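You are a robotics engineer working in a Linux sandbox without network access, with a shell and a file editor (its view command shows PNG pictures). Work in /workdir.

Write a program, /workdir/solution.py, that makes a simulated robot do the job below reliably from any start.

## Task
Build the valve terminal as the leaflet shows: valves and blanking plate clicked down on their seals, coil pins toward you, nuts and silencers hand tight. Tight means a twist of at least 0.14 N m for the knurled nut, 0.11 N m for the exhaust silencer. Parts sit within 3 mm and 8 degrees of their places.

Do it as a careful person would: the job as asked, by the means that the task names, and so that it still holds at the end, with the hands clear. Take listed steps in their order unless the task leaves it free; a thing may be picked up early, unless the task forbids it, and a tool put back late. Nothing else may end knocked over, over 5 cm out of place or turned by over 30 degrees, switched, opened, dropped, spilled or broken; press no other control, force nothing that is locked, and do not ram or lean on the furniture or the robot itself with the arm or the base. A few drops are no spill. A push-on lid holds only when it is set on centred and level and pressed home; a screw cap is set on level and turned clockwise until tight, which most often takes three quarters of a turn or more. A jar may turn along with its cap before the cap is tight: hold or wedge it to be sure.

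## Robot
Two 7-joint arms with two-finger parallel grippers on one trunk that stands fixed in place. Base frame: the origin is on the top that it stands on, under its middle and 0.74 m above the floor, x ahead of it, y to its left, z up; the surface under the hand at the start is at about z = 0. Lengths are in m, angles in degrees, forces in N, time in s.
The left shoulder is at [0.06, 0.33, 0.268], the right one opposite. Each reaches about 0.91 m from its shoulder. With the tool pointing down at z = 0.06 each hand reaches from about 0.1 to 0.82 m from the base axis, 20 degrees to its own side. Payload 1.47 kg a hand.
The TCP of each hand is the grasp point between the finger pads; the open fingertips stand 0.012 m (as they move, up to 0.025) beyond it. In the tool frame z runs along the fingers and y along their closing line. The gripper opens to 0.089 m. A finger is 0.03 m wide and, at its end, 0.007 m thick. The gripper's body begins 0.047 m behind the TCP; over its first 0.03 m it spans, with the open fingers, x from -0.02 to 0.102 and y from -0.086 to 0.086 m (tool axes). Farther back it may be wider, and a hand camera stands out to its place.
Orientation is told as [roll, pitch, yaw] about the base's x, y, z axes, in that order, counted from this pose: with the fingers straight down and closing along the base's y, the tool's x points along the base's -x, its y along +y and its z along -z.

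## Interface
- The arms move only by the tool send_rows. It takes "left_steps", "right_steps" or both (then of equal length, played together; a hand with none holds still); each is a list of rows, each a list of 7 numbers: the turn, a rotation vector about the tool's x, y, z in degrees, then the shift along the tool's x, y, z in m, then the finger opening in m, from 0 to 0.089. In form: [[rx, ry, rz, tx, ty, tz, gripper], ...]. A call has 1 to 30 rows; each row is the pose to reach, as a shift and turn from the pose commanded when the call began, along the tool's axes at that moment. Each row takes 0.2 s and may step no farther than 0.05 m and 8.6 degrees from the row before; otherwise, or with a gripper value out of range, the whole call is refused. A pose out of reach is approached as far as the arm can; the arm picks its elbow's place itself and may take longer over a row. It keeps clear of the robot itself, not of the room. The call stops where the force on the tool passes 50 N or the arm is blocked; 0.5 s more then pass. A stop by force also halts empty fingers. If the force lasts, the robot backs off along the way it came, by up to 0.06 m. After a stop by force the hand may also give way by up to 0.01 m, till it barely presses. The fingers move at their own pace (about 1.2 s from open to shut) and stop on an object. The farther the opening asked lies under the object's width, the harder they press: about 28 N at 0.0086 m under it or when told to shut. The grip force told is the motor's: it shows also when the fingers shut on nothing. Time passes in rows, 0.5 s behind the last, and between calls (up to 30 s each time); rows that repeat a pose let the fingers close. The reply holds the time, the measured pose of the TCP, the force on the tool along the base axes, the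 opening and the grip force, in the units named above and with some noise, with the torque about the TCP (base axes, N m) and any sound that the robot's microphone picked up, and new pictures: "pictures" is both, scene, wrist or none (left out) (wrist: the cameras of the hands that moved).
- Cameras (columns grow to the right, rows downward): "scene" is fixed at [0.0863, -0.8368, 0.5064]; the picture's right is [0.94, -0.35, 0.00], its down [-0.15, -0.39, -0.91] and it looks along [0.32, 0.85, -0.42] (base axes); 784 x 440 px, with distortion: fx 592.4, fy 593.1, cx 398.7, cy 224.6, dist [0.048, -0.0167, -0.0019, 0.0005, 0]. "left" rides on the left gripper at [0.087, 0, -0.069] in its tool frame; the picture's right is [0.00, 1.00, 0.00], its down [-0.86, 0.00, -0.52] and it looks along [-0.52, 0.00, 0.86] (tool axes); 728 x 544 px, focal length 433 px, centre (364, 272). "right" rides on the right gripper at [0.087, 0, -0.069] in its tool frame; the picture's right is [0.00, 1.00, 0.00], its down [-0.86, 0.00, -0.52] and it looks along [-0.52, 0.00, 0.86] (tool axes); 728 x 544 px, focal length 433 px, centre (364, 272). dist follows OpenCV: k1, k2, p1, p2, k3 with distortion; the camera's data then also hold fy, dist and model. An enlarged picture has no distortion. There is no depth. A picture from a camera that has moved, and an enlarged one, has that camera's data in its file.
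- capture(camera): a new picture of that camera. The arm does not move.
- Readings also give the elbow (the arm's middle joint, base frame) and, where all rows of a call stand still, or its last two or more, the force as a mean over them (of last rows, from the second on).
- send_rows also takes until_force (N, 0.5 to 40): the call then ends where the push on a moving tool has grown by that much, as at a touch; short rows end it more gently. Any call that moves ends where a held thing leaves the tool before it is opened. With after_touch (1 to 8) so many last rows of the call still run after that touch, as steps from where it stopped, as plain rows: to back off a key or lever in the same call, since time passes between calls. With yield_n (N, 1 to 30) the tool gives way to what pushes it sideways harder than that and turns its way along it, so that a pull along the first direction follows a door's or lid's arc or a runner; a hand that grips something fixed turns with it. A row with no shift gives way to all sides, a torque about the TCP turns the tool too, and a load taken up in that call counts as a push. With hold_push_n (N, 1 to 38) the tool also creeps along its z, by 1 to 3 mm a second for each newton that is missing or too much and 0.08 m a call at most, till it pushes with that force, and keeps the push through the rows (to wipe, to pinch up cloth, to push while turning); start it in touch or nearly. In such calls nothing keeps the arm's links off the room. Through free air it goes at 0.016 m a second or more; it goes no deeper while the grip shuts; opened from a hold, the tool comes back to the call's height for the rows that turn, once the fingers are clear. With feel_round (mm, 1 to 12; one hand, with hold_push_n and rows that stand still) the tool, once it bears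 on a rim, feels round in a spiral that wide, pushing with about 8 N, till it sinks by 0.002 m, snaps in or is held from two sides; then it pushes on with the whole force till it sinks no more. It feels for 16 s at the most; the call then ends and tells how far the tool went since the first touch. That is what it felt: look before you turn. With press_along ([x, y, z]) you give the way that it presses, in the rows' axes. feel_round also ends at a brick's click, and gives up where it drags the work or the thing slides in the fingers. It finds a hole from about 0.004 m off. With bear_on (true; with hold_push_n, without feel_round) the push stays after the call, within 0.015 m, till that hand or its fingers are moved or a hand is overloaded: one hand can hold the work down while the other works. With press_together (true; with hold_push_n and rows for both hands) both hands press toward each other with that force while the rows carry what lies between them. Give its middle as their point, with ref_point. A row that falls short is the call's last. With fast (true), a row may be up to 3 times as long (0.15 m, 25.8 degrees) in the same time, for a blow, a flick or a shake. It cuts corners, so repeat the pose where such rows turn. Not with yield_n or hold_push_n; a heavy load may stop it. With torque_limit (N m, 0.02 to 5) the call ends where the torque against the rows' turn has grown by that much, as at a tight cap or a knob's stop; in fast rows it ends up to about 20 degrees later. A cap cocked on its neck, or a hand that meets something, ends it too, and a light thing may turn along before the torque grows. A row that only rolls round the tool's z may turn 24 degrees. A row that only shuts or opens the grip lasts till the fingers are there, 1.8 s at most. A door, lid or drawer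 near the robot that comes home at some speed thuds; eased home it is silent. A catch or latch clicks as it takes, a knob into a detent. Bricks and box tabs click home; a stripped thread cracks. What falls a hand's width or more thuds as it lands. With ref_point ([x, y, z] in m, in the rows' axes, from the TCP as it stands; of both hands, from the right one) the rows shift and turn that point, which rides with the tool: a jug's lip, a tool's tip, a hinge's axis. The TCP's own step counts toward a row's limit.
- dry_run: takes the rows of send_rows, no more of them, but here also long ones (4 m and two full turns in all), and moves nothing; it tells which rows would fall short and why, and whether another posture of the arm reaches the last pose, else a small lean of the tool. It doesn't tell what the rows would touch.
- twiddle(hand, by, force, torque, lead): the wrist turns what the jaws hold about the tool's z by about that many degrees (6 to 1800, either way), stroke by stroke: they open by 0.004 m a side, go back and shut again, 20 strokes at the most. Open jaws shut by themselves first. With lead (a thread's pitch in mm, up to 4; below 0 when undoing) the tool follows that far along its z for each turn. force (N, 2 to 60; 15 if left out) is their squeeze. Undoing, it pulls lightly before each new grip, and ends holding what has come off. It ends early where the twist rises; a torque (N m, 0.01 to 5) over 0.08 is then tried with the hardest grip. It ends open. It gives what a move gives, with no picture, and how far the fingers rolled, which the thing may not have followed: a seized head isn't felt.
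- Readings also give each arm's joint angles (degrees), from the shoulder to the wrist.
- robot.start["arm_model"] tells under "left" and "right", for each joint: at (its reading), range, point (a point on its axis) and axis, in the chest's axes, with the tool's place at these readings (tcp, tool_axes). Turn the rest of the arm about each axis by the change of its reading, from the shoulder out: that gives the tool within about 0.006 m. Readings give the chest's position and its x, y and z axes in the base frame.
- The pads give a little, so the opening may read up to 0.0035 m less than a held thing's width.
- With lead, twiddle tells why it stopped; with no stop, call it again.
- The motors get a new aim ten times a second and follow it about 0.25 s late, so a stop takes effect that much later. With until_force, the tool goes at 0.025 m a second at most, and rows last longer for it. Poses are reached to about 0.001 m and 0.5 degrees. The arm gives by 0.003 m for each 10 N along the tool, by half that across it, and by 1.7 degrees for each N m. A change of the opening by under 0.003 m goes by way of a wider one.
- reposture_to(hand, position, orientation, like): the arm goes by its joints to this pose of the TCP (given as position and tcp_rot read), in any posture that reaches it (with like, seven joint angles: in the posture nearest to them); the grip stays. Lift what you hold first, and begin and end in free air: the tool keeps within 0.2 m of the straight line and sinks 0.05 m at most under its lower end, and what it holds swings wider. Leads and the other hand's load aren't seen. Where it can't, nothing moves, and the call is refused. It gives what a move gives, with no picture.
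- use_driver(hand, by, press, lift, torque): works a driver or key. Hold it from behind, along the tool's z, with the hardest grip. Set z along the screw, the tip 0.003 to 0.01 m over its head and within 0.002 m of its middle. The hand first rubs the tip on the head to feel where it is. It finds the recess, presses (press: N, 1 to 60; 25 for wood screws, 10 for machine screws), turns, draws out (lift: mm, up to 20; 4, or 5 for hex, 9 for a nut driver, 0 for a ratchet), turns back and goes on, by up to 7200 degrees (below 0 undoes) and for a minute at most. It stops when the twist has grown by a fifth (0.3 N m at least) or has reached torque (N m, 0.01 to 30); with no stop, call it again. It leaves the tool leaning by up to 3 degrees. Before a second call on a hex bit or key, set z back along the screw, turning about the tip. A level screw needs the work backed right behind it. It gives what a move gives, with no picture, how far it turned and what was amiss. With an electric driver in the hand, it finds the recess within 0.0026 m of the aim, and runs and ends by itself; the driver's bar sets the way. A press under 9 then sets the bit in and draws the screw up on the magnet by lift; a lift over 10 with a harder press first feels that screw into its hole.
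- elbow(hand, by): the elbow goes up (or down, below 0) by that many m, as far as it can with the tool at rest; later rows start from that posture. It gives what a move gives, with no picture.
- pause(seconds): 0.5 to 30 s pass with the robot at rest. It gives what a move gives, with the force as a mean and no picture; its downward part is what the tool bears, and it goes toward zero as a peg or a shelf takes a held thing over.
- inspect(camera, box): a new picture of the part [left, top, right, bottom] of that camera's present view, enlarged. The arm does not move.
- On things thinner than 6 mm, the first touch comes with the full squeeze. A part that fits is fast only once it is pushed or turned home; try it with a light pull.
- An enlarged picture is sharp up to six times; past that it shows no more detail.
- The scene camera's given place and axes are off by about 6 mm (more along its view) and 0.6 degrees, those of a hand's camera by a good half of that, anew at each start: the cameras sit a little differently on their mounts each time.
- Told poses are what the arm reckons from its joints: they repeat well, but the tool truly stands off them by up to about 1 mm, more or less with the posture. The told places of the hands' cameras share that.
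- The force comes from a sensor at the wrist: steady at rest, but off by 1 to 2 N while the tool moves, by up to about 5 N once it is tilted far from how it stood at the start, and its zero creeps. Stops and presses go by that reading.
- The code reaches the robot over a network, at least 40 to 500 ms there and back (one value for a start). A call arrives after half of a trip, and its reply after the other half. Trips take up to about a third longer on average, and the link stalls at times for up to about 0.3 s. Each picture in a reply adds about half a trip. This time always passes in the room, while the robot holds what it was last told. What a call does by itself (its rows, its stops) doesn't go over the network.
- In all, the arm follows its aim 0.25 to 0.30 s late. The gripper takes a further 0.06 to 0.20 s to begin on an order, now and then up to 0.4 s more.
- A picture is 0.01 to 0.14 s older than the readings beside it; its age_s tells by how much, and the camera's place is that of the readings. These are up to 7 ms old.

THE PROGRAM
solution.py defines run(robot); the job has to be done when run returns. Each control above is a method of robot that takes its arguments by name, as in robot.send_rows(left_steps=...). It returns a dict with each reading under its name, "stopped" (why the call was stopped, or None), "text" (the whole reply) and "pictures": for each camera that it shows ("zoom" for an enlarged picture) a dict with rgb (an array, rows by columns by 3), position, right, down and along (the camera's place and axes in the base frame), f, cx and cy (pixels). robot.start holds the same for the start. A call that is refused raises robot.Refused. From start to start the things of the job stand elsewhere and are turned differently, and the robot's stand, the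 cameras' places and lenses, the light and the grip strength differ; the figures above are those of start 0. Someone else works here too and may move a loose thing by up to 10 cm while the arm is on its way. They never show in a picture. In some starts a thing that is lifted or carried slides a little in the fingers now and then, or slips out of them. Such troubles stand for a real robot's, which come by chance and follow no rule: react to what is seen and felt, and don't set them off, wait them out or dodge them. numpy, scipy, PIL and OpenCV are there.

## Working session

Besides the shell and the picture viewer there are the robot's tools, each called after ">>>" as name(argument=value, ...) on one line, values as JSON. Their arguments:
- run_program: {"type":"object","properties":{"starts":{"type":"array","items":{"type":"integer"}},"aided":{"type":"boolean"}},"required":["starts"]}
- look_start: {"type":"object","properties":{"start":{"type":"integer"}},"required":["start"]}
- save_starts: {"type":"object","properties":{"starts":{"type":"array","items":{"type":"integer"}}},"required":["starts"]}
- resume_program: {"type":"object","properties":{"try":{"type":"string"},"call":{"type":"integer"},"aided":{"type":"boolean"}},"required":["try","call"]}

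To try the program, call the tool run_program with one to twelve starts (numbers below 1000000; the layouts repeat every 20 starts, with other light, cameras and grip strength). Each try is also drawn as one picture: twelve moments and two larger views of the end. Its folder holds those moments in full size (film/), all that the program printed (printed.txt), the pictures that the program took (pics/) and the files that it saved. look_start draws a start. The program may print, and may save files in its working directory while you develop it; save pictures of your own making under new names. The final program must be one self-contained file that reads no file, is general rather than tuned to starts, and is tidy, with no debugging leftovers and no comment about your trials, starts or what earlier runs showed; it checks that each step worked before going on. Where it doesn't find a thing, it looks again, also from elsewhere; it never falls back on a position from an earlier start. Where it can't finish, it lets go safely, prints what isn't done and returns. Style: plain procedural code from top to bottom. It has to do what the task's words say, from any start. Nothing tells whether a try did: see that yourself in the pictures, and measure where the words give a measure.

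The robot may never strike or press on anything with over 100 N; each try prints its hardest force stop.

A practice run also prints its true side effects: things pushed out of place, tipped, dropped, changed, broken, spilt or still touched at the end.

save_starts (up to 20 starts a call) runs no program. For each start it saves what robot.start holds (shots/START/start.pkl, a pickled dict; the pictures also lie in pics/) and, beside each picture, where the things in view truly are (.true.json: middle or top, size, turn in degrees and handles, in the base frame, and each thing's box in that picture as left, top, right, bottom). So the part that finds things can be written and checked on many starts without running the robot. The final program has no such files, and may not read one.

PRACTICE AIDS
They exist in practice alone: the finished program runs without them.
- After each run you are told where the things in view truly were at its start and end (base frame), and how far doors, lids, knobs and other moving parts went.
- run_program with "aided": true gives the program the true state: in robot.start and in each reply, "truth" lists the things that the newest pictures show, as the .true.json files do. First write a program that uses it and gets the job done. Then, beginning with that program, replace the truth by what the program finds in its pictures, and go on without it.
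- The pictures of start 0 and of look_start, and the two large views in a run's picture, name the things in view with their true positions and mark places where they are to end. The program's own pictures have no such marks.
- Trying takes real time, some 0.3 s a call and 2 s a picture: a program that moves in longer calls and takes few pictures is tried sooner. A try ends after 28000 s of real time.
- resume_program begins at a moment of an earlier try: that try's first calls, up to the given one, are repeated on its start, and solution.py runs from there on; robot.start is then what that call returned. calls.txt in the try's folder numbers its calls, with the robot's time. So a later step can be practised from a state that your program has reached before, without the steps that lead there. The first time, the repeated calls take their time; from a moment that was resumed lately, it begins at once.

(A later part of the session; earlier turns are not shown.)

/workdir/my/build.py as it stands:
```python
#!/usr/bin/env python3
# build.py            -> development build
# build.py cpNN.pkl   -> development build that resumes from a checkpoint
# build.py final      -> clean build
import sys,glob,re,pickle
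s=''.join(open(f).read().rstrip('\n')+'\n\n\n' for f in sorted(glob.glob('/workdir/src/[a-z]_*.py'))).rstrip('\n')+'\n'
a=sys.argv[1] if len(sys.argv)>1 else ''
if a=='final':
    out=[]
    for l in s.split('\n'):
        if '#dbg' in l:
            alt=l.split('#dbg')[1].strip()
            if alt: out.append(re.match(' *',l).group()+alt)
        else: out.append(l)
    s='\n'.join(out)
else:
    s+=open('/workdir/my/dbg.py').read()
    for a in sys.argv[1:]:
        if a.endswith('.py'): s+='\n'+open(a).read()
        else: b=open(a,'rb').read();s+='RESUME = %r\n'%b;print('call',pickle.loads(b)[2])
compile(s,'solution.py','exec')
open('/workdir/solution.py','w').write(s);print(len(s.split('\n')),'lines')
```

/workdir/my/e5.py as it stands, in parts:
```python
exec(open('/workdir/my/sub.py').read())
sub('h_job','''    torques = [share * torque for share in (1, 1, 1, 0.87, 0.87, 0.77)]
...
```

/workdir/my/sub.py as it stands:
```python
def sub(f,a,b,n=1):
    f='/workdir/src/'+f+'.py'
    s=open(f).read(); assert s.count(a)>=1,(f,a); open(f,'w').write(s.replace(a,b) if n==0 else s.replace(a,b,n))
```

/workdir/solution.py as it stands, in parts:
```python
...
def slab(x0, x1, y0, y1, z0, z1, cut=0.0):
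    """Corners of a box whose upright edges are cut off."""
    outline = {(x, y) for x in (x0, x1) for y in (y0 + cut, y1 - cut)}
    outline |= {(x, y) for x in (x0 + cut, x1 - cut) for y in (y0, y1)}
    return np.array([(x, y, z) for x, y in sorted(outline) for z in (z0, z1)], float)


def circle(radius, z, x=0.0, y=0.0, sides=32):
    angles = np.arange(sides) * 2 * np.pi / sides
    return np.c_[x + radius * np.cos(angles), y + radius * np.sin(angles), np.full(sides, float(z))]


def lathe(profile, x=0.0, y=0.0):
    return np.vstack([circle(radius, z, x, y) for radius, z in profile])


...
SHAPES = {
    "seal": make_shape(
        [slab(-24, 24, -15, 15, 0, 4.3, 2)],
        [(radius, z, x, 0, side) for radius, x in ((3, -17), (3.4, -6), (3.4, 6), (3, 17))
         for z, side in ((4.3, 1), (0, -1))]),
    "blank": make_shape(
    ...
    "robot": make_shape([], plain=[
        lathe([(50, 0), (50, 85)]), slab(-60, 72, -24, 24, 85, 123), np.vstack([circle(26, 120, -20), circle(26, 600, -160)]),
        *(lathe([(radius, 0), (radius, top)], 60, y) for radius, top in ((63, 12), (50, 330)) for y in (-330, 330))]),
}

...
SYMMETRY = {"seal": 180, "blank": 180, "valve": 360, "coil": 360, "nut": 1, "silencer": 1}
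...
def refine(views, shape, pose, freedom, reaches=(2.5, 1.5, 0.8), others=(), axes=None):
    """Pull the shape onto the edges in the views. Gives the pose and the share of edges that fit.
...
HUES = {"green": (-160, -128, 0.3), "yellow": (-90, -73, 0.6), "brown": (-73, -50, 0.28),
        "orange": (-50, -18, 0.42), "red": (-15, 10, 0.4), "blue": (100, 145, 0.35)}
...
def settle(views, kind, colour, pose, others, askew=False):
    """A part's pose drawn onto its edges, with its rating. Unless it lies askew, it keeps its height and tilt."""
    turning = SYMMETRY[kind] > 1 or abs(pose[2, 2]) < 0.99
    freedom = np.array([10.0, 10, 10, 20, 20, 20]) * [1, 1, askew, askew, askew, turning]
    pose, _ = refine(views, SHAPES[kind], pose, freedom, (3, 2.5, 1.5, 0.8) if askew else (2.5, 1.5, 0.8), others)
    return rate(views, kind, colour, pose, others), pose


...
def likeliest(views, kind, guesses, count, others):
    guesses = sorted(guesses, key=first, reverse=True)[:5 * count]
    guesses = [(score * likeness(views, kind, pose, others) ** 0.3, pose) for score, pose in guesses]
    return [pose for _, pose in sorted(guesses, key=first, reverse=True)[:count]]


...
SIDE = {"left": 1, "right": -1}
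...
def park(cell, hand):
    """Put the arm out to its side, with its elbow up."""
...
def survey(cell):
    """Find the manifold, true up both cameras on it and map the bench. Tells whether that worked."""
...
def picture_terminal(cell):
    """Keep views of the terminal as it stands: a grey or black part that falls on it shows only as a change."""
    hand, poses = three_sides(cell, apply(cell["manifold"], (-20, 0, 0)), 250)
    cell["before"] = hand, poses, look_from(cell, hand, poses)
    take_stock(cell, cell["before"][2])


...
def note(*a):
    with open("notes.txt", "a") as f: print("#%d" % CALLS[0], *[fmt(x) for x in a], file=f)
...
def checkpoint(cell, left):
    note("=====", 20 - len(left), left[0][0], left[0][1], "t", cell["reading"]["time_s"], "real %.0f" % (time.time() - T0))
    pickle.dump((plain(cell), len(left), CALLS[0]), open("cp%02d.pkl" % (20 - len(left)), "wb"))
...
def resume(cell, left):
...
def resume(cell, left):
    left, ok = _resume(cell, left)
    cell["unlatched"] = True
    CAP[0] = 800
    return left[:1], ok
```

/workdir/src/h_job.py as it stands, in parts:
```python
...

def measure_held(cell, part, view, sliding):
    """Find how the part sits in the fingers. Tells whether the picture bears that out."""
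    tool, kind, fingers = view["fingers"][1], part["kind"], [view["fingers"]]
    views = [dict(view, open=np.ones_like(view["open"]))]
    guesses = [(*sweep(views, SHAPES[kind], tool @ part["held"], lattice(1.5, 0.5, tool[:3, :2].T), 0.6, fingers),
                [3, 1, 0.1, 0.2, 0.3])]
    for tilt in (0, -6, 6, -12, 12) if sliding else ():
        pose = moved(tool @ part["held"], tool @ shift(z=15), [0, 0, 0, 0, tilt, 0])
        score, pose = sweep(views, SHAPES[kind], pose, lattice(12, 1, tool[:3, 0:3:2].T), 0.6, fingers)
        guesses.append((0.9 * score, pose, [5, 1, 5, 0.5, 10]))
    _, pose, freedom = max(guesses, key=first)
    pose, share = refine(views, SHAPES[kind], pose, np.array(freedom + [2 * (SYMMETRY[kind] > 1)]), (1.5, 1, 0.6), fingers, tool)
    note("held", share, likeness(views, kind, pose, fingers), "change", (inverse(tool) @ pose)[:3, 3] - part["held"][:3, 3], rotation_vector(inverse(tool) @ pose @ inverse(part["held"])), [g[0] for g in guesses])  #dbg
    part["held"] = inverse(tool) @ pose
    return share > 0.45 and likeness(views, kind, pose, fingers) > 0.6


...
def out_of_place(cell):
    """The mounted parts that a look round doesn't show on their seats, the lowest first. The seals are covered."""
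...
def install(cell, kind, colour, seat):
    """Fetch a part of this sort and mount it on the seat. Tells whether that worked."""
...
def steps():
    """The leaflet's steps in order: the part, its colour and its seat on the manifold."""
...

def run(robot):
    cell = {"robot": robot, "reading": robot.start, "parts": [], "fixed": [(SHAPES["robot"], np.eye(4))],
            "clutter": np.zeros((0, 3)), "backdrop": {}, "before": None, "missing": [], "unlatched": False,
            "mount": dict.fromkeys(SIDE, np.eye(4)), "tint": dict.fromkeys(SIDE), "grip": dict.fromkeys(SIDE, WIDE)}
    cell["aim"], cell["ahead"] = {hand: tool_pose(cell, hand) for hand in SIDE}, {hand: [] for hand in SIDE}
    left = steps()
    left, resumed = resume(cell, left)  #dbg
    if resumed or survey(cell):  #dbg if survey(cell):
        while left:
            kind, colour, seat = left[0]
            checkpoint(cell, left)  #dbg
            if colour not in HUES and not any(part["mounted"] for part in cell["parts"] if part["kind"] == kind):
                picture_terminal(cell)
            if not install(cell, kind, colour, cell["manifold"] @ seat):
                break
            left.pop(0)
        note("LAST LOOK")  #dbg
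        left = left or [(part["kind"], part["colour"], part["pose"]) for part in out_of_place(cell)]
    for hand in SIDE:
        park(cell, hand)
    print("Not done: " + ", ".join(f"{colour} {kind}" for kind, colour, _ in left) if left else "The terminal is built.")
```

```bash
cd /workdir && python3 my/build.py final && sed -n 268,712p solution.py
```

```text
1758 lines

def project(view, points):
    local = apply(inverse(view["pose"]), points)
    return local[..., :2] / np.maximum(local[..., 2:], 1.0) * view["f"] + view["centre"]


def on_level(view, pixels, z):
    """Where the rays through these pixels meet the level plane at height z."""
    flat = (np.asarray(pixels, float) - view["centre"]) / view["f"]
    rays = np.concatenate([flat, np.ones_like(flat[..., :1])], -1) @ view["pose"][:3, :3].T
    eye = view["pose"][:3, 3]
    return eye + rays * (z - eye[2]) / np.minimum(rays[..., 2:], -0.05)


def pixels_per_mm(view, point):
    return view["f"] / max(20.0, apply(inverse(view["pose"]), point)[2])


def in_picture(view, pixels, margin=3):
    rows, columns = view["rgb"].shape[:2]
    return ((pixels > margin) & (pixels < [columns - 1 - margin, rows - 1 - margin])).all(-1)


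def in_sight(view, pixels):
    """Which pixels are in the picture and not behind the fingers."""
    keep = in_picture(view, pixels)
    keep[keep] = view["open"][tuple(np.round(pixels[keep]).astype(int).T[::-1])]
    return keep


def sample(image, pixels):
    return cv2.remap(image, pixels.astype(np.float32), None, cv2.INTER_LINEAR, borderMode=cv2.BORDER_REPLICATE)


@functools.lru_cache(maxsize=10)
def gradients(picture, shape, blur):
    """Column and row gradients of the log brightness and of two colour ratios, from a picture's bytes."""
    red, green, blue = cv2.split(np.log(np.frombuffer(picture, np.uint8).reshape(shape) + np.float32(20)))
    mix = cv2.merge([(red + green + blue) / 3, 2.5 * (green - (red + blue) / 2), 0.7 * (red - blue)])
    mix = cv2.GaussianBlur(mix, (0, 0), blur)
    return [cv2.Sobel(mix, cv2.CV_32F, dx, 1 - dx, scale=blur * 2.5 / 8) for dx in (1, 0)]


def edge_strength(view, blur, pixels, normals):
    """How big a step the picture has across these normals, less the step along the edge."""
    blur = max(1.0, round(blur * 2) / 2)
    by_column, by_row = (sample(g, pixels) for g in gradients(view["bytes"], view["rgb"].shape, blur))
    nx, ny = normals[..., :1].astype(np.float32), normals[..., 1:].astype(np.float32)
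    across = np.linalg.norm(by_column * nx + by_row * ny, axis=-1)
    along = np.linalg.norm(by_column * ny - by_row * nx, axis=-1)
    return np.maximum(across - 1.2 * along, 0)


def hidden(points, eye, bodies):
    """Which points are inside or behind one of the convex bodies, given by their planes."""
    rays = unit(eye - points)
    covered = np.zeros(len(points), bool)
    for planes in bodies:
        height = points @ planes[:, :3].T + planes[:, 3] - 0.02
        rate = rays @ planes[:, :3].T + 1e-9
        enter = np.where(rate < 0, -height / rate, 0.5).max(1)
        leave = np.where(rate > 0, -height / rate, 1e4).min(1)
        covered |= leave > np.maximum(enter, 0.5) + 0.5
    return covered


def outline_mask(view, things, margin):
    """The pixels that these things cover, widened by a margin in mm."""
    mask = np.zeros(view["open"].shape, np.uint8)
    for shape, pose in things:
        for corners in shape["solids"]:
            points = apply(pose, corners)
            if apply(inverse(view["pose"]), points)[:, 2].min() > 10:
                hull = cv2.convexHull(np.round(project(view, points)).astype(np.int32))
                cv2.fillConvexPoly(mask, hull, 1)
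                cv2.polylines(mask, [hull], True, 1, max(1, round(2 * margin * pixels_per_mm(view, points.mean(0)))))
    return mask > 0


def visible_edges(view, shape, pose, others=()):
    """The shape's edge points and their tangents, in its own frame, that this view can see."""
    edges = shape["edges"]
    eye = view["pose"][:3, 3]
    local_eye = apply(inverse(pose), eye)
    rays = unit(local_eye - edges[:, :3])
    one, other = (edges[:, 6:9] * rays).sum(1), (edges[:, 9:12] * rays).sum(1)
    edges = edges[((one > 0) != (other > 0)) | ((np.minimum(one, other) > 0.12) & (edges[:, 12] > 0))]
    edges = edges[~hidden(edges[:, :3] + 0.1 * (edges[:, 6:9] + edges[:, 9:12]), local_eye, shape["planes"])]
    points = apply(pose, edges[:, :3])
    keep = in_sight(view, project(view, points))
    for other_shape, other_pose in others:
        back = inverse(other_pose)
        keep[keep] = ~hidden(apply(back, points[keep]), apply(back, eye), other_shape["planes"])
    return edges[keep, :3], edges[keep, 3:6]


def project_edges(view, points, tangents):
    pixels = project(view, points)
    along = unit(project(view, points + 0.1 * tangents) - pixels)
    return pixels, np.stack([along[..., 1], -along[..., 0]], -1)


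def match_edges(view, points, tangents, reach):
    """For each edge point the picture's edge within reach (mm): its place, normal and weight."""
    scale = pixels_per_mm(view, points.mean(0))
    pixels, normals = project_edges(view, points, tangents)
    span = max(2.5, reach * scale)
    steps = np.linspace(-span, span, 31)
    line = pixels[:, None] + steps[:, None] * normals[:, None]
    strength = edge_strength(view, scale * 0.2, line, normals[:, None])
    before, middle, after = strength[:, :-2], strength[:, 1:-1], strength[:, 2:]
    merit = (middle >= before) * (middle > after) * middle / (middle + 0.12)
    best = (merit * np.exp(-(steps[1:-1] / span) ** 2)).argmax(1)
    pick = np.arange(len(points)), best
    bend = before[pick] - 2 * middle[pick] + after[pick]
    fine = np.clip(0.5 * (before[pick] - after[pick]) / np.minimum(bend, -1e-6), -0.5, 0.5)
    offset = steps[best + 1] + fine * (steps[1] - steps[0])
    return pixels + offset[:, None] * normals, normals / scale, merit[pick] * (middle[pick] > 0.03)


def moved(pose, pivot, change):
    """The pose after a shift and a turn, told in the pivot's frame."""
    return pivot @ shift(*change[:3]) @ turn(*change[3:]) @ inverse(pivot) @ pose


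def refine(views, shape, pose, freedom, reaches=(2.5, 1.5, 0.8), others=(), axes=None):
    """Pull the shape onto the edges in the views. Gives the pose and the share of edges that fit.

    freedom tells how far it may be off: three shifts and three turns, along the axes given.
    """
    pivot = np.eye(4) if axes is None else axes.copy()
    pivot[:3, 3] = apply(pose, shape["corners"].mean(0))
    change, share = np.zeros(6), 0.0
    for reach in reaches:
        now = moved(pose, pivot, change * freedom)
        matches = []
        for view in views:
            points, tangents = visible_edges(view, shape, now, others)
            if len(points) >= 15:
                found = match_edges(view, apply(now, points), tangents @ now[:3, :3].T, reach)
                matches.append((view, points, *found))
        if not matches:
            return pose, 0.0
        weights = np.concatenate([match[4] for match in matches])
        grain = np.concatenate([np.linalg.norm(match[3], axis=1) for match in matches])

        def gaps(trial):
            at = moved(pose, pivot, trial * freedom)
            return np.concatenate([((project(view, apply(at, points)) - places) * normals).sum(1)
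                                   for view, points, places, normals, _ in matches])

        for _ in range(3):
            gap = gaps(change)
            slopes = np.stack([(gaps(change + 0.01 * step) - gap) / 0.01 for step in np.eye(6)], 1)
            trust = 3 * weights / (1 + (gap / np.maximum(0.3 * reach, 0.5 * grain)) ** 2)
            change -= np.linalg.solve(slopes.T * trust @ slopes + np.eye(6), slopes.T * trust @ gap + change)
        share = np.mean((weights > 0) & (np.abs(gaps(change)) < np.maximum(0.6, grain)))
    return moved(pose, pivot, change * freedom), share


def sweep(views, shape, pose, offsets, blur, others=()):
    """The best of these shifts of the pose, with its score, on edges blurred by so many mm."""
    scores, count = np.zeros(len(offsets)), 10
    for view in views:
        points, tangents = visible_edges(view, shape, pose, others)
        if len(points) >= 15:
            thin = slice(None, None, len(points) // 150 + 1)
            points, tangents = apply(pose, points[thin]), tangents[thin] @ pose[:3, :3].T
            strength = edge_strength(view, blur * pixels_per_mm(view, pose[:3, 3]),
                                     *project_edges(view, points + offsets[:, None], tangents))
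            scores += (strength / (strength + 0.12)).sum(1)
            count += len(points)
    return scores.max() / count, shift(*offsets[scores.argmax()]) @ pose


def lattice(reach, step, axes=((1, 0, 0), (0, 1, 0))):
    steps = np.arange(-reach, reach + step / 2, step)
    return np.array(list(itertools.product(steps, steps))) @ np.array(axes, float)


def from_above(view, image, z, corner, size, step):
    """The image laid out on the level plane at height z: rows run along x, columns along y."""
    xs, ys = np.meshgrid(*(corner[i] + np.arange(0, size[i], step) for i in (0, 1)), indexing="ij")
    pixels = project(view, np.stack([xs, ys, np.full_like(xs, z)], -1))
    return cv2.remap(image, pixels.astype(np.float32), None, cv2.INTER_LINEAR)


# ---------------------------------------------------------------- finding things in a picture

def best_match(plan, corner, step, points, weights):
    """The level pose at which these weighted points gather most from the plan, and their mean there."""
    rim = int(np.abs(points).sum(1).max() / step) + 2
    padded = np.pad(plan, rim)
    guesses = []
    for angle in np.arange(-24, 24.1, 1.5):
        cells = np.round(apply(turn(z=angle), points) / step).astype(int) + rim
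        votes = sum(weight * padded[x:x + plan.shape[0], y:y + plan.shape[1]] for (x, y, _), weight in zip(cells, weights))
        place = corner + step * np.array(np.unravel_index(votes.argmax(), votes.shape))
        guesses.append((votes.max() / len(points), shift(*place) @ turn(z=angle)))
    return max(guesses, key=first)


def find_manifold(view):
    """The manifold's pose from the pattern of its dark ports, or None."""
    grey = cv2.GaussianBlur(view["rgb"].mean(2, dtype=np.float32), (0, 0), 0.8) + 5
    dark = 1 - grey / cv2.morphologyEx(grey, cv2.MORPH_CLOSE, np.ones((31, 31), np.uint8))
    corner = np.array([150.0, -450.0])
    plan = from_above(view, (dark * view["open"]).astype(np.float32), DECK, corner, (500, 1000), 1.0)
    spots = np.clip(cv2.GaussianBlur(plan, (0, 0), 2) - cv2.GaussianBlur(plan, (0, 0), 9), -0.1, 0.25)
    votes, pose = best_match(spots, corner, 1, [(x, y, 0) for _, x, y in PORTS], [1] * len(PORTS))
    pose, share = refine([view], SHAPES["manifold"], pose, np.array([10, 10, 5, 1, 1, 5.0]), (3, 2, 1.5))
    return shift(*pose[:2, 3]) @ turn(z=heading(pose)) if votes > 0.165 and share > 0.6 else None


def fit_mount(views, manifold):
    """How the camera truly sits, against its told place, and the manifold's pose, from several views."""
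    ports = np.array([(x, y, DECK) for _, x, y in PORTS] + [(x, y, DECK) for x in (-28, 28) for y in (-90, 0, 90)])
    seen = []
    for view in views:
        _, pose = sweep([view], SHAPES["manifold"], manifold, lattice(15, 1), 1.0)
        pose, share = refine([view], SHAPES["manifold"], pose, np.array([10, 10, 5, 1, 1, 5.0]), (3, 2, 1, 0.8))
        pixels = project(view, apply(pose, ports))
        if share > 0.55:
            seen.append((view, ports[in_picture(view, pixels)], pixels[in_picture(view, pixels)]))
    if len(seen) < 3:
        return None

    def unpack(x):
        return shift(*x[:3]) @ turn(*x[3:6]), manifold @ shift(*x[6:8]) @ turn(z=x[8])

    def misses(x):
        mount, pose = unpack(x)
        gaps = [(project(dict(view, pose=view["told"] @ mount), apply(pose, points)) - pixels).ravel()
                for view, points, pixels in seen]
        return np.concatenate(gaps + [x[:3] / 10, x[3:6]])

    return unpack(least_squares(misses, np.zeros(9), loss="soft_l1", f_scale=0.5).x)


HUES = {"green": (-160, -128, 0.3), "yellow": (-90, -73, 0.6), "brown": (-73, -50, 0.28),
        "orange": (-50, -18, 0.42), "red": (-15, 10, 0.4), "blue": (100, 145, 0.35)}


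def tints(view):
    """Log brightness and the log ratios of red and of blue to green."""
    red, green, blue = cv2.split(np.log(cv2.GaussianBlur(view["rgb"].astype(np.float32), (0, 0), 1.2) + 8))
    return cv2.merge([(red + green + blue) / 3, red - green, blue - green])


def bench_tint(views, manifold):
    found = []
    for view in views:
        pixels = project(view, apply(manifold @ shift(-60), lattice(200, 10)))
        found.append(sample(tints(view), pixels[None])[0][in_sight(view, pixels)])
    return np.median(np.vstack(found), axis=0)


def colour_mask(view, colour):
    """Where the picture has this colour. Colours are told against the bench, which is a little green."""
    if colour not in view:
        light, red, blue = cv2.split(tints(view) - view["tint"] - np.float32([0, 0.08, 0.08]))
        hue, depth = np.degrees(np.arctan2(blue, red)), np.hypot(red, blue)
        masks = {name: (hue > low) & (hue < high) & (depth > least) for name, (low, high, least) in HUES.items()}
        masks["bench"] = (red + blue < -0.095) & (np.abs(red - blue) < 0.12) & (depth < 0.22)
        masks["grey"] = (depth < 0.16) & (light > -0.9) & ~masks["bench"]
        masks["dark"] = light < -0.8
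        masks["pit"] = masks["dark"] & (cv2.morphologyEx(light, cv2.MORPH_BLACKHAT, np.ones((31, 31))) > 0.25)
        masks["black"] = (depth < 0.3) & masks["dark"] & ~masks["bench"]
        view.update({name: (mask & view["open"]).astype(np.uint8) for name, mask in masks.items()})
    return view[colour]


def colour_share(views, colour, points):
    """The share of this colour at the points, over all views that have them in sight."""
    found = []
    for view in views:
        pixels = project(view, points)
        found.extend(sample(colour_mask(view, colour), pixels[None])[0][in_sight(view, pixels)])
    return np.mean(found) if found else 0.0


def changed(view, old):
    """Where the view differs from an older one that was taken from about the same place."""
    pixels = np.dstack(np.meshgrid(*map(np.arange, view["open"].shape[::-1])))
    now, before = tints(view), sample(tints(old), project(old, on_level(view, pixels, DECK)))
    before += np.median((now - before)[view["open"]], axis=0)
    beyond = np.maximum(now - cv2.dilate(before, np.ones((3, 3))), cv2.erode(before, np.ones((3, 3))) - now)
    marks = cv2.morphologyEx((beyond > [0.12, 0.07, 0.07]).any(2).astype(np.uint8), cv2.MORPH_OPEN, np.ones((2, 2)))
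    return cv2.morphologyEx(marks, cv2.MORPH_CLOSE, np.ones((11, 11)))


def bench_plan(views, area, things=()):
    """In cells of 2 mm: 1 where some view shows the bare bench, -1 where something unknown covers it, else 0."""
    bare = covered = False
    for view in views:
        known = outline_mask(view, things, 2)
        clear = (colour_mask(view, "bench") | cv2.dilate(colour_mask(view, "yellow"), np.ones((9, 9)))) > 0
        bare = bare | from_above(view, (clear & ~known).astype(np.uint8), 0, *area, 2)
        covered = covered | from_above(view, (view["open"] & ~clear & ~known).astype(np.uint8), 0, *area, 2)
    return np.where(bare, 1.0, -1.0 * covered).astype(np.float32)


def find_leaflet(views, manifold):
    """The pose of the leaflet's stand, from its foot: bare bench before it and beside it."""
    area = manifold[:2, 3] + (70, -420), (220, 840)
    along = np.arange(-200, 201, 20)
    before = [(-5, y, 0) for y in along] + [(x, y, 0) for x in (3, 9, 15) for y in (-226, -218, 218, 226)]
    behind = [(5, y, 0) for y in along] + [(30, y, 0) for y in along] + [(5, y, 0) for y in (-207, -204, 204, 207)]
    votes, pose = best_match(bench_plan(views, area), area[0], 2, before + behind, [1] * len(before) + [-1] * len(behind))
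    return pose if votes > 0.5 else None


def find_clutter(views, area, things):
    """Points on whatever else lies flat on the bench."""
    covered = (bench_plan(views, area, things) < 0).astype(np.uint8)
    cells = np.argwhere(cv2.erode(covered, np.ones((3, 3)))[::2, ::2])
    return np.c_[area[0] + 4 * cells, np.full(len(cells), 13.0)]


def blobs(views, kind, colour, levels, area, others):
    """Places on these levels with a patch of the part's colour and about its size, the plainest first."""
    unknown = [(view["open"] & ~outline_mask(view, others, 0)).astype(np.float32) for view in views]
    merits, spread = [], BLOB_SIZE[kind] / 2
    for z in levels:
        votes = sum(from_above(view, colour_mask(view, colour) * mask, z, *area, 2) for view, mask in zip(views, unknown))
        plan = votes / np.maximum(sum(from_above(view, mask, z, *area, 2) for view, mask in zip(views, unknown)), 1)
        merits.append(cv2.GaussianBlur(plan, (0, 0), spread) - cv2.GaussianBlur(plan, (0, 0), 2.2 * spread))
    merit, level = np.max(merits, axis=0), np.argmax(merits, axis=0)
    peaks = np.argwhere((merit == cv2.dilate(merit, np.ones((9, 9)))) & (merit > 0.1))
    return [np.array([*(area[0] + 2 * peak), levels[level[tuple(peak)]]])
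            for peak in sorted(peaks, key=lambda peak: -merit[tuple(peak)])]


def best_views(views, place, size, others):
    around = place + lattice(size, size / 2)
    bodies = [(inverse(pose), shape["planes"]) for shape, pose in others]
    merits = []
    for view in views:
        clear = in_sight(view, project(view, place + 2 * (around - place)))
        for back, planes in bodies:
            clear[clear] = ~hidden(apply(back, around[clear]), apply(back, view["pose"][:3, 3]), planes)
        offset = view["pose"][:3, 3] - place
        merits.append(max(0, clear.mean() - 0.4) ** 2 * offset[2] / (offset @ offset))
    return [views[i] for i in np.argsort(merits)[::-1][:3] if merits[i] > 0.45 * max(merits)]


def nearby(things, place, reach=80):
    return [(shape, pose) for shape, pose in things if gap_to(shape, pose, place) < reach]


def likeness(views, kind, pose, others):
    """1 where the part's sides look as they should in this pose; each wrong patch halves it."""
    result = 1.0
    for shade, wanted, points in PATCHES.get(kind, []):
        points, found = apply(pose, points), []
        for view in views:
            pixels = project(view, points)
            keep = in_sight(view, pixels)
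            for shape, at in [(SHAPES[kind], pose), *others]:
                keep &= ~hidden(apply(inverse(at), points), apply(inverse(at), view["pose"][:3, 3]), shape["planes"])
            found.extend(sample(colour_mask(view, shade), pixels[None])[0][keep] == wanted)
        if len(found) > 7:
            result *= np.interp(np.mean(found), (0.05, 0.3) if shade == "grey" else (0.3, 0.65), (0.5, 1))
    return result


def rate(views, kind, colour, pose, others):
    """How well the views bear this pose out (0 to 1): by its edges, its colour and the bench around it."""
    core = core_of(kind, pose)
    if core[:, 2].min() < -1 or any(gap_to(shape, at, core).min() < -2.7 for shape, at in others):
        return 0.0
    edges, _ = sweep(views, SHAPES[kind], pose, np.zeros((1, 3)), 0.6, others)
    inside = min(1.0, colour_share(views, colour, core) / 0.45)
    thing, spill = [(SHAPES[kind], pose)], []
    for view in views:
        rim = outline_mask(view, thing, 6) & ~outline_mask(view, thing, 2.5) & ~outline_mask(view, others, 1)
        spill.extend((colour_mask(view, colour) | colour_mask(view, "black"))[rim & view["open"]])
    outside = np.clip(1.2 - (3.3 if kind == "blank" else 1.6) * np.sum(spill) / (len(spill) + 20), 0.2, 1)
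    return edges * inside * outside * likeness(views, kind, pose, others)


def settle(views, kind, colour, pose, others, askew=False):
    """A part's pose drawn onto its edges, with its rating. Unless it lies askew, it keeps its height and tilt."""
    turning = SYMMETRY[kind] > 1 or abs(pose[2, 2]) < 0.99
    freedom = np.array([10.0, 10, 10, 20, 20, 20]) * [1, 1, askew, askew, askew, turning]
    pose, _ = refine(views, SHAPES[kind], pose, freedom, (3, 2.5, 1.5, 0.8) if askew else (2.5, 1.5, 0.8), others)
    return rate(views, kind, colour, pose, others), pose


def fit_part(views, kind, colour, place, rests, others):
    """The rating and pose of a part seen near this place, resting in one of the given ways."""
    views, others = best_views(views, place, BLOB_SIZE[kind], others), nearby(others, place)
    guesses = []
    for rest in rests if views else []:
        for angle in range(0, SYMMETRY[kind] if abs(rest[2, 2]) > 0.99 else 360, 12):
            pose = turn(z=angle) @ rest
            middle = middle_of(kind, pose)
            centre = np.mean([on_level(view, project(view, place), middle[2]) for view in views], axis=0)
            guesses.append(sweep(views[:2], SHAPES[kind], shift(*(centre - middle)) @ pose, lattice(9, 1.5), 1.2))
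    fits = [settle(views, kind, colour, pose, others) for pose in likeliest(views, kind, guesses, 2 + 2 * len(rests), others)]
    if kind == "valve":
        # A valve looks much the same after half a turn about its stem.
        fits += [settle(views, kind, colour, pose @ shift(18) @ turn(z=180), others) for _, pose in fits]
    return max(fits, key=first, default=(0.0, None))


def fit_askew(views, kind, colour, place, others):
    """The rating and pose of a part that may lean on something or lie on top of it."""
    offsets = np.vstack([lattice(7.5, 2.5) + (0, 0, z) for z in range(-12, 7, 6)])
    guesses, others = [], nearby(others, place)
    for tilt in ASKEW if SYMMETRY[kind] > 1 else [(0, angle) for angle in range(0, 181, 12)]:
        for angle in range(0, 360, 15):
            pose = turn(z=angle) @ resting(kind, tilt)
            x, y, z = place - middle_of(kind, pose)
            guesses.append(sweep(views, SHAPES[kind], shift(x, y, max(z, 12)) @ pose, offsets, 1.5))
    return max((settle(views, kind, colour, pose, others, True) for pose in likeliest(views, kind, guesses, 20, others)),
               key=first)


def likeliest(views, kind, guesses, count, others):
    guesses = sorted(guesses, key=first, reverse=True)[:5 * count]
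    guesses = [(score * likeness(views, kind, pose, others) ** 0.3, pose) for score, pose in guesses]
    return [pose for _, pose in sorted(guesses, key=first, reverse=True)[:count]]


def find_parts(views, kind, colour, area, rests, others):
    """The ratings and poses of such parts in the area, the best first."""
    z = np.mean([middle_of(kind, rest)[2] for rest in rests])
    places = (place for place in blobs(views, kind, colour, [z], area, others)
              if colour_share(views, "bench", place + circle(3 * BLOB_SIZE[kind], 0)) > 0.1
              and not nearby(others, place, 1))
    fits = [fit_part(views, kind, colour, place, rests, others) for place in itertools.islice(places, 20)]
    found = []
    for score, pose in sorted(fits, key=first, reverse=True):
        if score > 0 and all(apart(pose, other) > 15 for _, other in found):
            found.append((score, pose))
    return found


# ---------------------------------------------------------------- moving the arms

SIDE = {"left": 1, "right": -1}
SHOULDER = {"left": shift(60, 330), "right": shift(60, -330)}
DOWN = np.diag([-1.0, 1.0, -1.0, 1.0])
CAMERA = shift(86.6, 0, -69.8) @ turn(y=-31.15) @ turn(z=90)
```

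```bash
cd /workdir && cat > my/lint.py <<'EOF'
import ast,builtins,re,symtable
s=open('/workdir/solution.py').read();t=ast.parse(s)
top=set()
for n in t.body:
    if isinstance(n,ast.FunctionDef):
        assert n.name not in top,n.name; top.add(n.name)
    elif isinstance(n,ast.Assign):
        for x in n.targets:
            for y in ast.walk(x):
                if isinstance(y,ast.Name): top.add(y.id)
    elif isinstance(n,(ast.Import,ast.ImportFrom)):
        for a in n.names: top.add(a.asname or a.name)
used=set()
def walk(tb,path):
    for y in tb.get_symbols():
        if (y.is_global() or tb.get_type()=='module') and y.is_referenced():
            used.add(y.get_name())
            if y.get_name() not in top and not hasattr(builtins,y.get_name()) and not y.is_assigned(): print('undefined',path,y.get_name())
    for c in tb.get_children(): walk(c,path+'/'+c.get_name())
walk(symtable.symtable(s,'s','exec'),'')
print('unused',top-used)
for f in t.body:
    if isinstance(f,ast.FunctionDef):
        loads={n.id for n in ast.walk(f) if isinstance(n,ast.Name) and isinstance(n.ctx,ast.Load)}
        stores={n.id for n in ast.walk(f) if isinstance(n,ast.Name) and isinstance(n.ctx,ast.Store)}|{a.arg for a in f.args.args}
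        if stores-loads-{'_'}: print('unused local',f.name,stores-loads-{'_'})
print([ (i+1,len(l)) for i,l in enumerate(s.split('\n')) if len(l)>125])
print(re.findall(r'.*(?:dbg|note\(|truth|trace\(|pickle|open\(|print\().*',s))
EOF
python3 my/lint.py; grep -n "^ *#" solution.py | cut -c1-170
```

```text
unused {'run'}
unused local measure_held {'cell'}
[(178, 126), (667, 126), (1391, 129)]
['    return np.degrees(np.arccos(np.clip((np.trace(a[:3, :3].T @ b[:3, :3]) - 1) / 2, -1, 1)))', '    print("Not done: " + ", ".join(f"{colour} {kind}" for kind, colour, _ in left) if left else "The terminal is built.")']
17:# ---------------------------------------------------------------- poses
75:# ---------------------------------------------------------------- shapes
183:# Points inside each part that show its colour from any side.
192:# Patches that tell a part's sides apart: a shade, whether the patch has it, and points just under its surface.
204:# The move that turns over a part that looks the same either way up.
206:# The ways in which each part can lie, as turns from upright.
267:# ---------------------------------------------------------------- pictures and edges
455:# ---------------------------------------------------------------- finding things in a picture
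669:        # A valve looks much the same after half a turn about its stem.
707:# ---------------------------------------------------------------- moving the arms
716:# The room round each arm's column and shoulder that the robot keeps its hands out of.
860:    # An arm that is hemmed in by the robot itself gets free by way of the middle of the bench.
928:    # A camera's told place may lie a little ahead of its usual place on the hand.
935:# ---------------------------------------------------------------- knowing what lies where
1174:# ---------------------------------------------------------------- choosing a grasp
1178:# Point between the pads, turns of the hand about the part, width, how far the tips pass the point, drawback.
1189:# Heights above the seat at which a part is let go where the fingers have no room further down: it slides the rest.
1191:# How far off its middle a part may be held for the fingers to pass its neighbours on the terminal.
1194:# The drawbacks of putting a part down to take it anew, and of just moving it into the open to look at it again.
1366:# ---------------------------------------------------------------- handling one part
1369:# How far above its seat a part first meets the pins, the stem or the port.
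1371:# The torque to tighten to (N m) and the length of the thread.
1447:        # A part that lies on the terminal may be caught on a mounted one, so it is pulled more gently.
1572:    # The fingers open wide after the tightening, so it has to end with them across the row of valves.
1579:        # The pads may slide round on a part that is down already, so the grip hardens once it should be.
1722:# ---------------------------------------------------------------- the job
1725:# Tightening a nut drags the coil under it round by about this angle, so the coil is set on that much ahead.
```

```bash
cd /workdir && cat > /tmp/ed.py <<'EOF'
exec(open('/workdir/my/sub.py').read())
sub('h_job','measure_held(cell, part','measure_held(part',0)
sub('h_job','''    pose, share = refine(views, SHAPES[kind], pose, np.array(freedom + [2 * (SYMMETRY[kind] > 1)]), (1.5, 1, 0.6), fingers, tool)
''','''    freedom = np.array(freedom + [2 * (SYMMETRY[kind] > 1)])
    pose, share = refine(views, SHAPES[kind], pose, freedom, (1.5, 1, 0.6), fingers, tool)
''')
sub('b_models','''        lathe([(50, 0), (50, 85)]), slab(-60, 72, -24, 24, 85, 123), np.vstack([circle(26, 120, -20), circle(26, 600, -160)]),
''','''        lathe([(50, 0), (50, 85)]), slab(-60, 72, -24, 24, 85, 123),
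        np.vstack([circle(26, 120, -20), circle(26, 600, -160)]),
''')
sub('d_scene','''    fits = [settle(views, kind, colour, pose, others) for pose in likeliest(views, kind, guesses, 2 + 2 * len(rests), others)]
''','''    poses = likeliest(views, kind, guesses, 2 + 2 * len(rests), others)
    fits = [settle(views, kind, colour, pose, others) for pose in poses]
''')
old=open('/workdir/src/h_job.py').read()
i=old.index('    left = steps()\n')
sub('h_job',old[i:],'''    left, resumed = resume(cell, steps())  #dbg
    if resumed or survey(cell):  #dbg if survey(cell):
        for kind, colour, seat in list(left):  #dbg for kind, colour, seat in steps():
            checkpoint(cell, left); left.pop(0)  #dbg
            if colour not in HUES and not any(part["mounted"] for part in cell["parts"] if part["kind"] == kind):
                picture_terminal(cell)
            if not install(cell, kind, colour, cell["manifold"] @ seat):
                break
        note("LAST LOOK")  #dbg
        for part in out_of_place(cell):
            part["mounted"] = False
    for hand in SIDE:
        park(cell, hand)
    undone = [f"{colour} {kind}" for kind, colour, seat in steps() if not occupied(cell, seat)]
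    print("Not done: " + ", ".join(undone) if undone else "The terminal is built.")
''')
sub('h_job','''def run(robot):
''','''def occupied(cell, seat):
    return any(part["mounted"] and np.linalg.norm((part["pose"] - cell["manifold"] @ seat)[:3, 3]) < 1
               for part in cell["parts"])


def run(robot):
''')
EOF
python3 /tmp/ed.py && python3 my/build.py && python3 my/build.py final && python3 my/lint.py && tail -125 solution.py; rm -rf my/src_v8; cp -r src my/src_v8
```

```text
1867 lines
1765 lines
unused {'run'}
[]
['    return np.degrees(np.arccos(np.clip((np.trace(a[:3, :3].T @ b[:3, :3]) - 1) / 2, -1, 1)))', '    print("Not done: " + ", ".join(undone) if undone else "The terminal is built.")']
        if goal is not None and not all(comes_free(cell, hand) for _ in range(0, ENTRY[part["kind"]] + 6, 12)):
            set_grip(cell, hand, width + 7)
            break
    if not placed and holding(cell, hand, opening(cell, hand)):
        set_aside(cell, part, plan)
    back_away(cell, hand, max(width, opening(cell, hand) - 4))
    if placed and plan["direct"] and not sits(cell, look(cell, hand), part, plan["rest"]):
        return any(sits(cell, view, part, plan["rest"]) for view in look_round(cell, plan["rest"][:3, 3], 180))
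    return placed


def next_move(cell, parts, seat, failed):
    """The first of these parts that can be taken, and the plan for it."""
    for hand in SIDE:
        if twisted(cell, hand):
            park(cell, hand)
    for part in parts:
        plan = choose_plan(cell, part, seat, failed)
        if plan:
            return part, plan
    return None, None


def on_thread(kind, pose, seat):
    """The pose of a nut or silencer, set straight if it is seen about on the thread of this seat."""
    x, y, z = middle_of(kind, pose) - middle_of(kind, seat)
    caught = np.hypot(x, y) < 3.5 and -3 < z < THREADS[kind][1] - 1 and abs(pose[2, 2]) > 0.95
    return shift(x / 2, y / 2, max(z, 0)) @ seat if caught else pose


def out_of_place(cell):
    """The mounted parts that a look round doesn't show on their seats, the lowest first. The seals are covered."""
    views = [view for y in (-70, 70) for view in look_round(cell, apply(cell["manifold"], (0, y, 0)), 190)]
    amiss = []
    for part in (part for part in cell["parts"] if part["mounted"] and part["kind"] != "seal"):
        kind, seat = part["kind"], part["pose"]
        pose, share = fit_on_seat(views, kind, seat, 6, nearby(known_things(cell, part), seat[:3, 3]))
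        off = np.linalg.norm(middle_of(kind, pose) - middle_of(kind, seat))
        if share < 0.3 or off > 3 or angle_between(pose, seat) > 8:
            amiss.append(part)
    return sorted(amiss, key=lambda part: part["pose"][2, 3])


def remount(cell):
    """Mount anew what has left its seat when a latch was heard to let go. Tells whether that worked."""
    cell["unlatched"] = False
    amiss = out_of_place(cell)
    for part in amiss:
        forget(cell, part)
    return all(install(cell, part["kind"], part["colour"], part["pose"]) for part in amiss)


def install(cell, kind, colour, seat):
    """Fetch a part of this sort and mount it on the seat. Tells whether that worked."""
    failed = []
    for _ in range(20):
        if cell["unlatched"] and not remount(cell):
            return False
        for entry in itertools.islice(cell["missing"], 4):
            search(cell, *entry)
        cell["missing"].clear()
        if not loose_parts(cell, kind, colour):
            search_everywhere(cell, kind, colour)
        parts = sorted(loose_parts(cell, kind, colour), key=lambda part: apart(part["pose"], seat))
        if parts and kind in SLIDES and in_line(kind, parts[0]["pose"], seat, 2.5):
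            parts[0].update(pose=seat, mounted=True)
            return True
        if parts and kind in THREADS:
            parts[0]["pose"] = on_thread(kind, parts[0]["pose"], seat)
        part, plan = next_move(cell, parts, seat, failed)
        if plan is None:
            return False
        take = approach(cell, part, plan)
        held = take is not None and pick_up(cell, part, plan, take)
        if not held:
            failed.append(part["pose"] @ plan["grasp"])
        if held and deliver(cell, part, plan):
            part.update(pose=plan["rest"], mounted=plan["direct"])
            if part["mounted"]:
                return True
        elif take is not None:
            forget(cell, part, cell["aim"][plan["hand"]][:3, 3])
    return False


# ---------------------------------------------------------------- the job

STATIONS = {"yellow": 2, "green": 1, "red": -1, "blue": -2}
# Tightening a nut drags the coil under it round by about this angle, so the coil is set on that much ahead.
DRAG = 2.0


def steps():
    """The leaflet's steps in order: the part, its colour and its seat on the manifold."""
    valves = [(colour, PITCH * station) for colour, station in STATIONS.items()]
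    return ([("seal", "orange", shift(0, PITCH * station, DECK)) for station in range(2, -3, -1)]
            + [("blank", "grey", shift(0, 0, 34.4))]
            + [("valve", colour, shift(0, y, 34.4)) for colour, y in valves]
            + [("coil", "black", shift(9, y, 64.4) @ turn(z=DRAG)) for _, y in valves]
            + [("nut", "grey", shift(9, y, 91.3)) for _, y in valves]
            + [("silencer", "brown", shift(0, y, 19.3)) for y in (122, -122)])


def occupied(cell, seat):
    return any(part["mounted"] and np.linalg.norm((part["pose"] - cell["manifold"] @ seat)[:3, 3]) < 1
               for part in cell["parts"])


def run(robot):
    cell = {"robot": robot, "reading": robot.start, "parts": [], "fixed": [(SHAPES["robot"], np.eye(4))],
            "clutter": np.zeros((0, 3)), "backdrop": {}, "before": None, "missing": [], "unlatched": False,
            "mount": dict.fromkeys(SIDE, np.eye(4)), "tint": dict.fromkeys(SIDE), "grip": dict.fromkeys(SIDE, WIDE)}
    cell["aim"], cell["ahead"] = {hand: tool_pose(cell, hand) for hand in SIDE}, {hand: [] for hand in SIDE}
    if survey(cell):
        for kind, colour, seat in steps():
            if colour not in HUES and not any(part["mounted"] for part in cell["parts"] if part["kind"] == kind):
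                picture_terminal(cell)
            if not install(cell, kind, colour, cell["manifold"] @ seat):
                break
        for part in out_of_place(cell):
            part["mounted"] = False
    for hand in SIDE:
        park(cell, hand)
    undone = [f"{colour} {kind}" for kind, colour, seat in steps() if not occupied(cell, seat)]
    print("Not done: " + ", ".join(undone) if undone else "The terminal is built.")
```

>>> run_program(starts=[100,101,102,104,105,107,109,110,112,115,117,119])

```text
start 100: the program ran to its end; ended at 1877 s after 744 calls; force stops 0; side effects: none; picture: runs/034_start100/film.png
truly, at the start (base frame, m): seal plate middle [0.22, 0.094, 0.012], turned -90.0 degrees; solenoid coil middle [0.407, -0.164, 0.014], turned -32.0 degrees; seal plate middle [0.22, 0.032, 0.012], turned -90.0 degrees; solenoid coil middle [0.284, -0.281, 0.014], turned 153.0 degrees; seal plate middle [0.22, -0.03, 0.012], turned -90.0 degrees; seal plate middle [0.22, -0.092, 0.012], turned -90.0 degrees; solenoid coil middle [0.099, -0.237, 0.014], turned 2.0 degrees; seal plate middle [0.22, -0.154, 0.012], turned -90.0 degrees; solenoid coil middle [0.356, -0.233, 0.014], turned 1.0 degrees; switching valve middle [0.407, 0.185, 0.033], turned 59.0 degrees; knurled nut middle [0.137, -0.051, 0.006], turned -52.0 degrees; switching valve middle [0.21, 0.366, 0.033], turned -127.0 degrees; knurled nut middle [0.13, -0.163, 0.006], turned -179.0 degrees; blanking plate middle [0.323, 0.176, 0.009], turned 35.0 degrees; switching valve middle [0.489, 0.241, 0.033], turned -108.0 degrees; knurled nut middle [0.456, 0.106, 0.006], turned 89.0 degrees
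truly, at the end (base frame, m): seal plate middle [0.34, -0.102, 0.032], turned -90.0 degrees; solenoid coil middle [0.346, 0.042, 0.078], turned -89.0 degrees; solenoid coil middle [0.346, -0.067, 0.078], turned -91.0 degrees; solenoid coil middle [0.347, -0.102, 0.078], turned -92.0 degrees; solenoid coil middle [0.344, 0.006, 0.079], turned -89.0 degrees; switching valve middle [0.34, 0.042, 0.068], turned -92.0 degrees; knurled nut middle [0.347, 0.006, 0.098], turned 5.0 degrees; switching valve middle [0.339, 0.006, 0.068], turned -92.0 degrees; knurled nut middle [0.349, -0.102, 0.097], turned -165.0 degrees; blanking plate middle [0.34, -0.03, 0.044], turned -90.0 degrees; switching valve middle [0.34, -0.066, 0.068], turned -92.0 degrees; knurled nut middle [0.349, 0.042, 0.097], turned 71.0 degrees; switching valve middle [0.34, -0.102, 0.068], turned -92.0 degrees; knurled nut middle [0.349, -0.066, 0.097], turned 156.0 degrees; exhaust silencer middle [0.34, 0.092, 0.046], turned 54.0 degrees; exhaust silencer middle [0.34, -0.152, 0.046], turned -69.0 degrees
The terminal is built.

start 101: the simulator could not run this start; take another

start 102: the simulator could not run this start; take another

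start 104: the simulator could not run this start; take another

start 105: the simulator could not run this start; take another

start 107: the simulator could not run this start; take another

start 109: the simulator could not run this start; take another

start 110: the simulator could not run this start; take another

start 112: the simulator could not run this start; take another

start 115: the simulator could not run this start; take another

start 117: the simulator could not run this start; take another

start 119: the simulator could not run this start; take another
```

```bash
cd /workdir; df -h /workdir /tmp | cat; free -m; du -sh runs; ls runs | grep 034; for d in runs/034_*; do echo $d $(ls $d | tr '\n' ' ') $(wc -l < $d/calls.txt 2>/dev/null) $(ls $d/pics 2>/dev/null | wc -l); done; ps aux --sort=-rss | head -8 | cut -c1-200
```

```text
Filesystem      Size  Used Avail Use% Mounted on
/dev/vda        252G  9.0G   73G  12% /
/dev/vda        252G  9.0G   73G  12% /
               total        used        free      shared  buff/cache   available
Mem:            3984         367        3550          13         320        3617
Swap:              0           0           0
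7.4G	runs
034_start100
034_start101
034_start102
034_start104
034_start105
034_start107
034_start109
034_start110
034_start112
034_start115
034_start117
034_start119
runs/034_start100 calls.txt film film.png pics printed.txt solution.py 744 344
runs/034_start101 pics printed.txt solution.py 176
runs/034_start102 pics printed.txt solution.py 190
runs/034_start104 pics printed.txt solution.py 192
runs/034_start105 pics printed.txt solution.py 156
runs/034_start107 pics printed.txt solution.py 156
runs/034_start109 pics printed.txt solution.py 146
runs/034_start110 pics printed.txt solution.py 196
runs/034_start112 pics printed.txt solution.py 182
runs/034_start115 pics printed.txt solution.py 156
runs/034_start117 pics printed.txt solution.py 150
runs/034_start119 pics printed.txt solution.py 194
USER       PID %CPU %MEM    VSZ   RSS TTY      STAT START   TIME COMMAND
root         1  0.4  0.3  66184 14292 ?        S<Ll Dec23   5:38 /process_api --firecracker-init --addr 0.0.0.0:2024 --max-ws-buffer-size 32768 --block-local-connections --log-vsock-port 5002 --contro
agent     1006  0.0  0.1   7112  4232 ?        R    08:33   0:00 ps aux --sort=-rss
agent      900  0.0  0.0   6224  3464 ?        S    08:33   0:00 bash /dev/fd/3
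agent      443  0.0  0.0   6224  3456 ?        Ss   Dec23   0:00 bash /dev/fd/3
agent     1008  0.0  0.0   7696  3328 ?        S    08:33   0:00 cut -c1-200
agent      901  0.0  0.0   5964  3244 ?        S    08:33   0:00 bash /dev/fd/3bash: runs/034_start101/calls.txt: No such file or directory
bash: runs/034_start102/calls.txt: No such file or directory
bash: runs/034_start104/calls.txt: No such file or directory
bash: runs/034_start105/calls.txt: No such file or directory
bash: runs/034_start107/calls.txt: No such file or directory
bash: runs/034_start109/calls.txt: No such file or directory
bash: runs/034_start110/calls.txt: No such file or directory
bash: runs/034_start112/calls.txt: No such file or directory
bash: runs/034_start115/calls.txt: No such file or directory
bash: runs/034_start117/calls.txt: No such file or directory
bash: runs/034_start119/calls.txt: No such file or directory
```

```bash
cd /workdir && for d in runs/034_*; do echo $d pics-dir $(stat -c %y $d/pics | cut -c12-19) $(stat -c %z $d/pics | cut -c12-19) lastpic $(stat -c %z $d/pics/*.png | sort | tail -1 | cut -c12-19) birth $(stat -c %w $d/pics/*.png | sort | tail -1 | cut -c12-19) n $(ls $d/pics/*.png | wc -l); done; stat -c %w runs/034_start100/pics/*.png | sort | awk 'NR%8==1' | cut -c12-19 | tr '\n' ' '; echo; for d in runs/031_*; do echo $d $(ls $d/pics/*.png | wc -l); done
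```

```text
runs/034_start100 pics-dir 08:32:08 08:32:08 lastpic 08:32:08 birth 08:32:08 n 172
runs/034_start101 pics-dir 07:30:47 07:30:47 lastpic 07:30:47 birth 07:30:47 n 88
runs/034_start102 pics-dir 07:30:40 07:30:40 lastpic 07:30:40 birth 07:30:40 n 95
runs/034_start104 pics-dir 07:30:47 07:30:47 lastpic 07:30:47 birth 07:30:47 n 96
runs/034_start105 pics-dir 07:30:54 07:30:54 lastpic 07:30:54 birth 07:30:54 n 78
runs/034_start107 pics-dir 07:30:57 07:30:57 lastpic 07:30:57 birth 07:30:57 n 78
runs/034_start109 pics-dir 07:30:57 07:30:57 lastpic 07:30:57 birth 07:30:57 n 73
runs/034_start110 pics-dir 07:30:47 07:30:47 lastpic 07:30:47 birth 07:30:47 n 98
runs/034_start112 pics-dir 07:32:18 07:32:18 lastpic 07:32:14 birth 07:32:14 n 91
runs/034_start115 pics-dir 07:30:41 07:30:41 lastpic 07:30:41 birth 07:30:41 n 78
runs/034_start117 pics-dir 07:30:45 07:30:45 lastpic 07:30:45 birth 07:30:45 n 75
runs/034_start119 pics-dir 07:30:43 07:30:43 lastpic 07:30:43 birth 07:30:43 n 97
07:16:27 07:17:08 07:19:51 07:21:51 07:23:22 07:24:14 07:25:34 07:27:21 07:28:45 07:29:55 08:03:29 08:04:24 08:05:26 08:06:33 08:07:28 08:11:27 08:15:46 08:17:19 08:18:36 08:23:28 08:29:47 08:31:56 
runs/031_start81 431
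runs/031_start83 149
runs/031_start86 170
runs/031_start88 220
runs/031_start91 157
runs/031_start93 164
runs/031_start94 171
runs/031_start98 163
```

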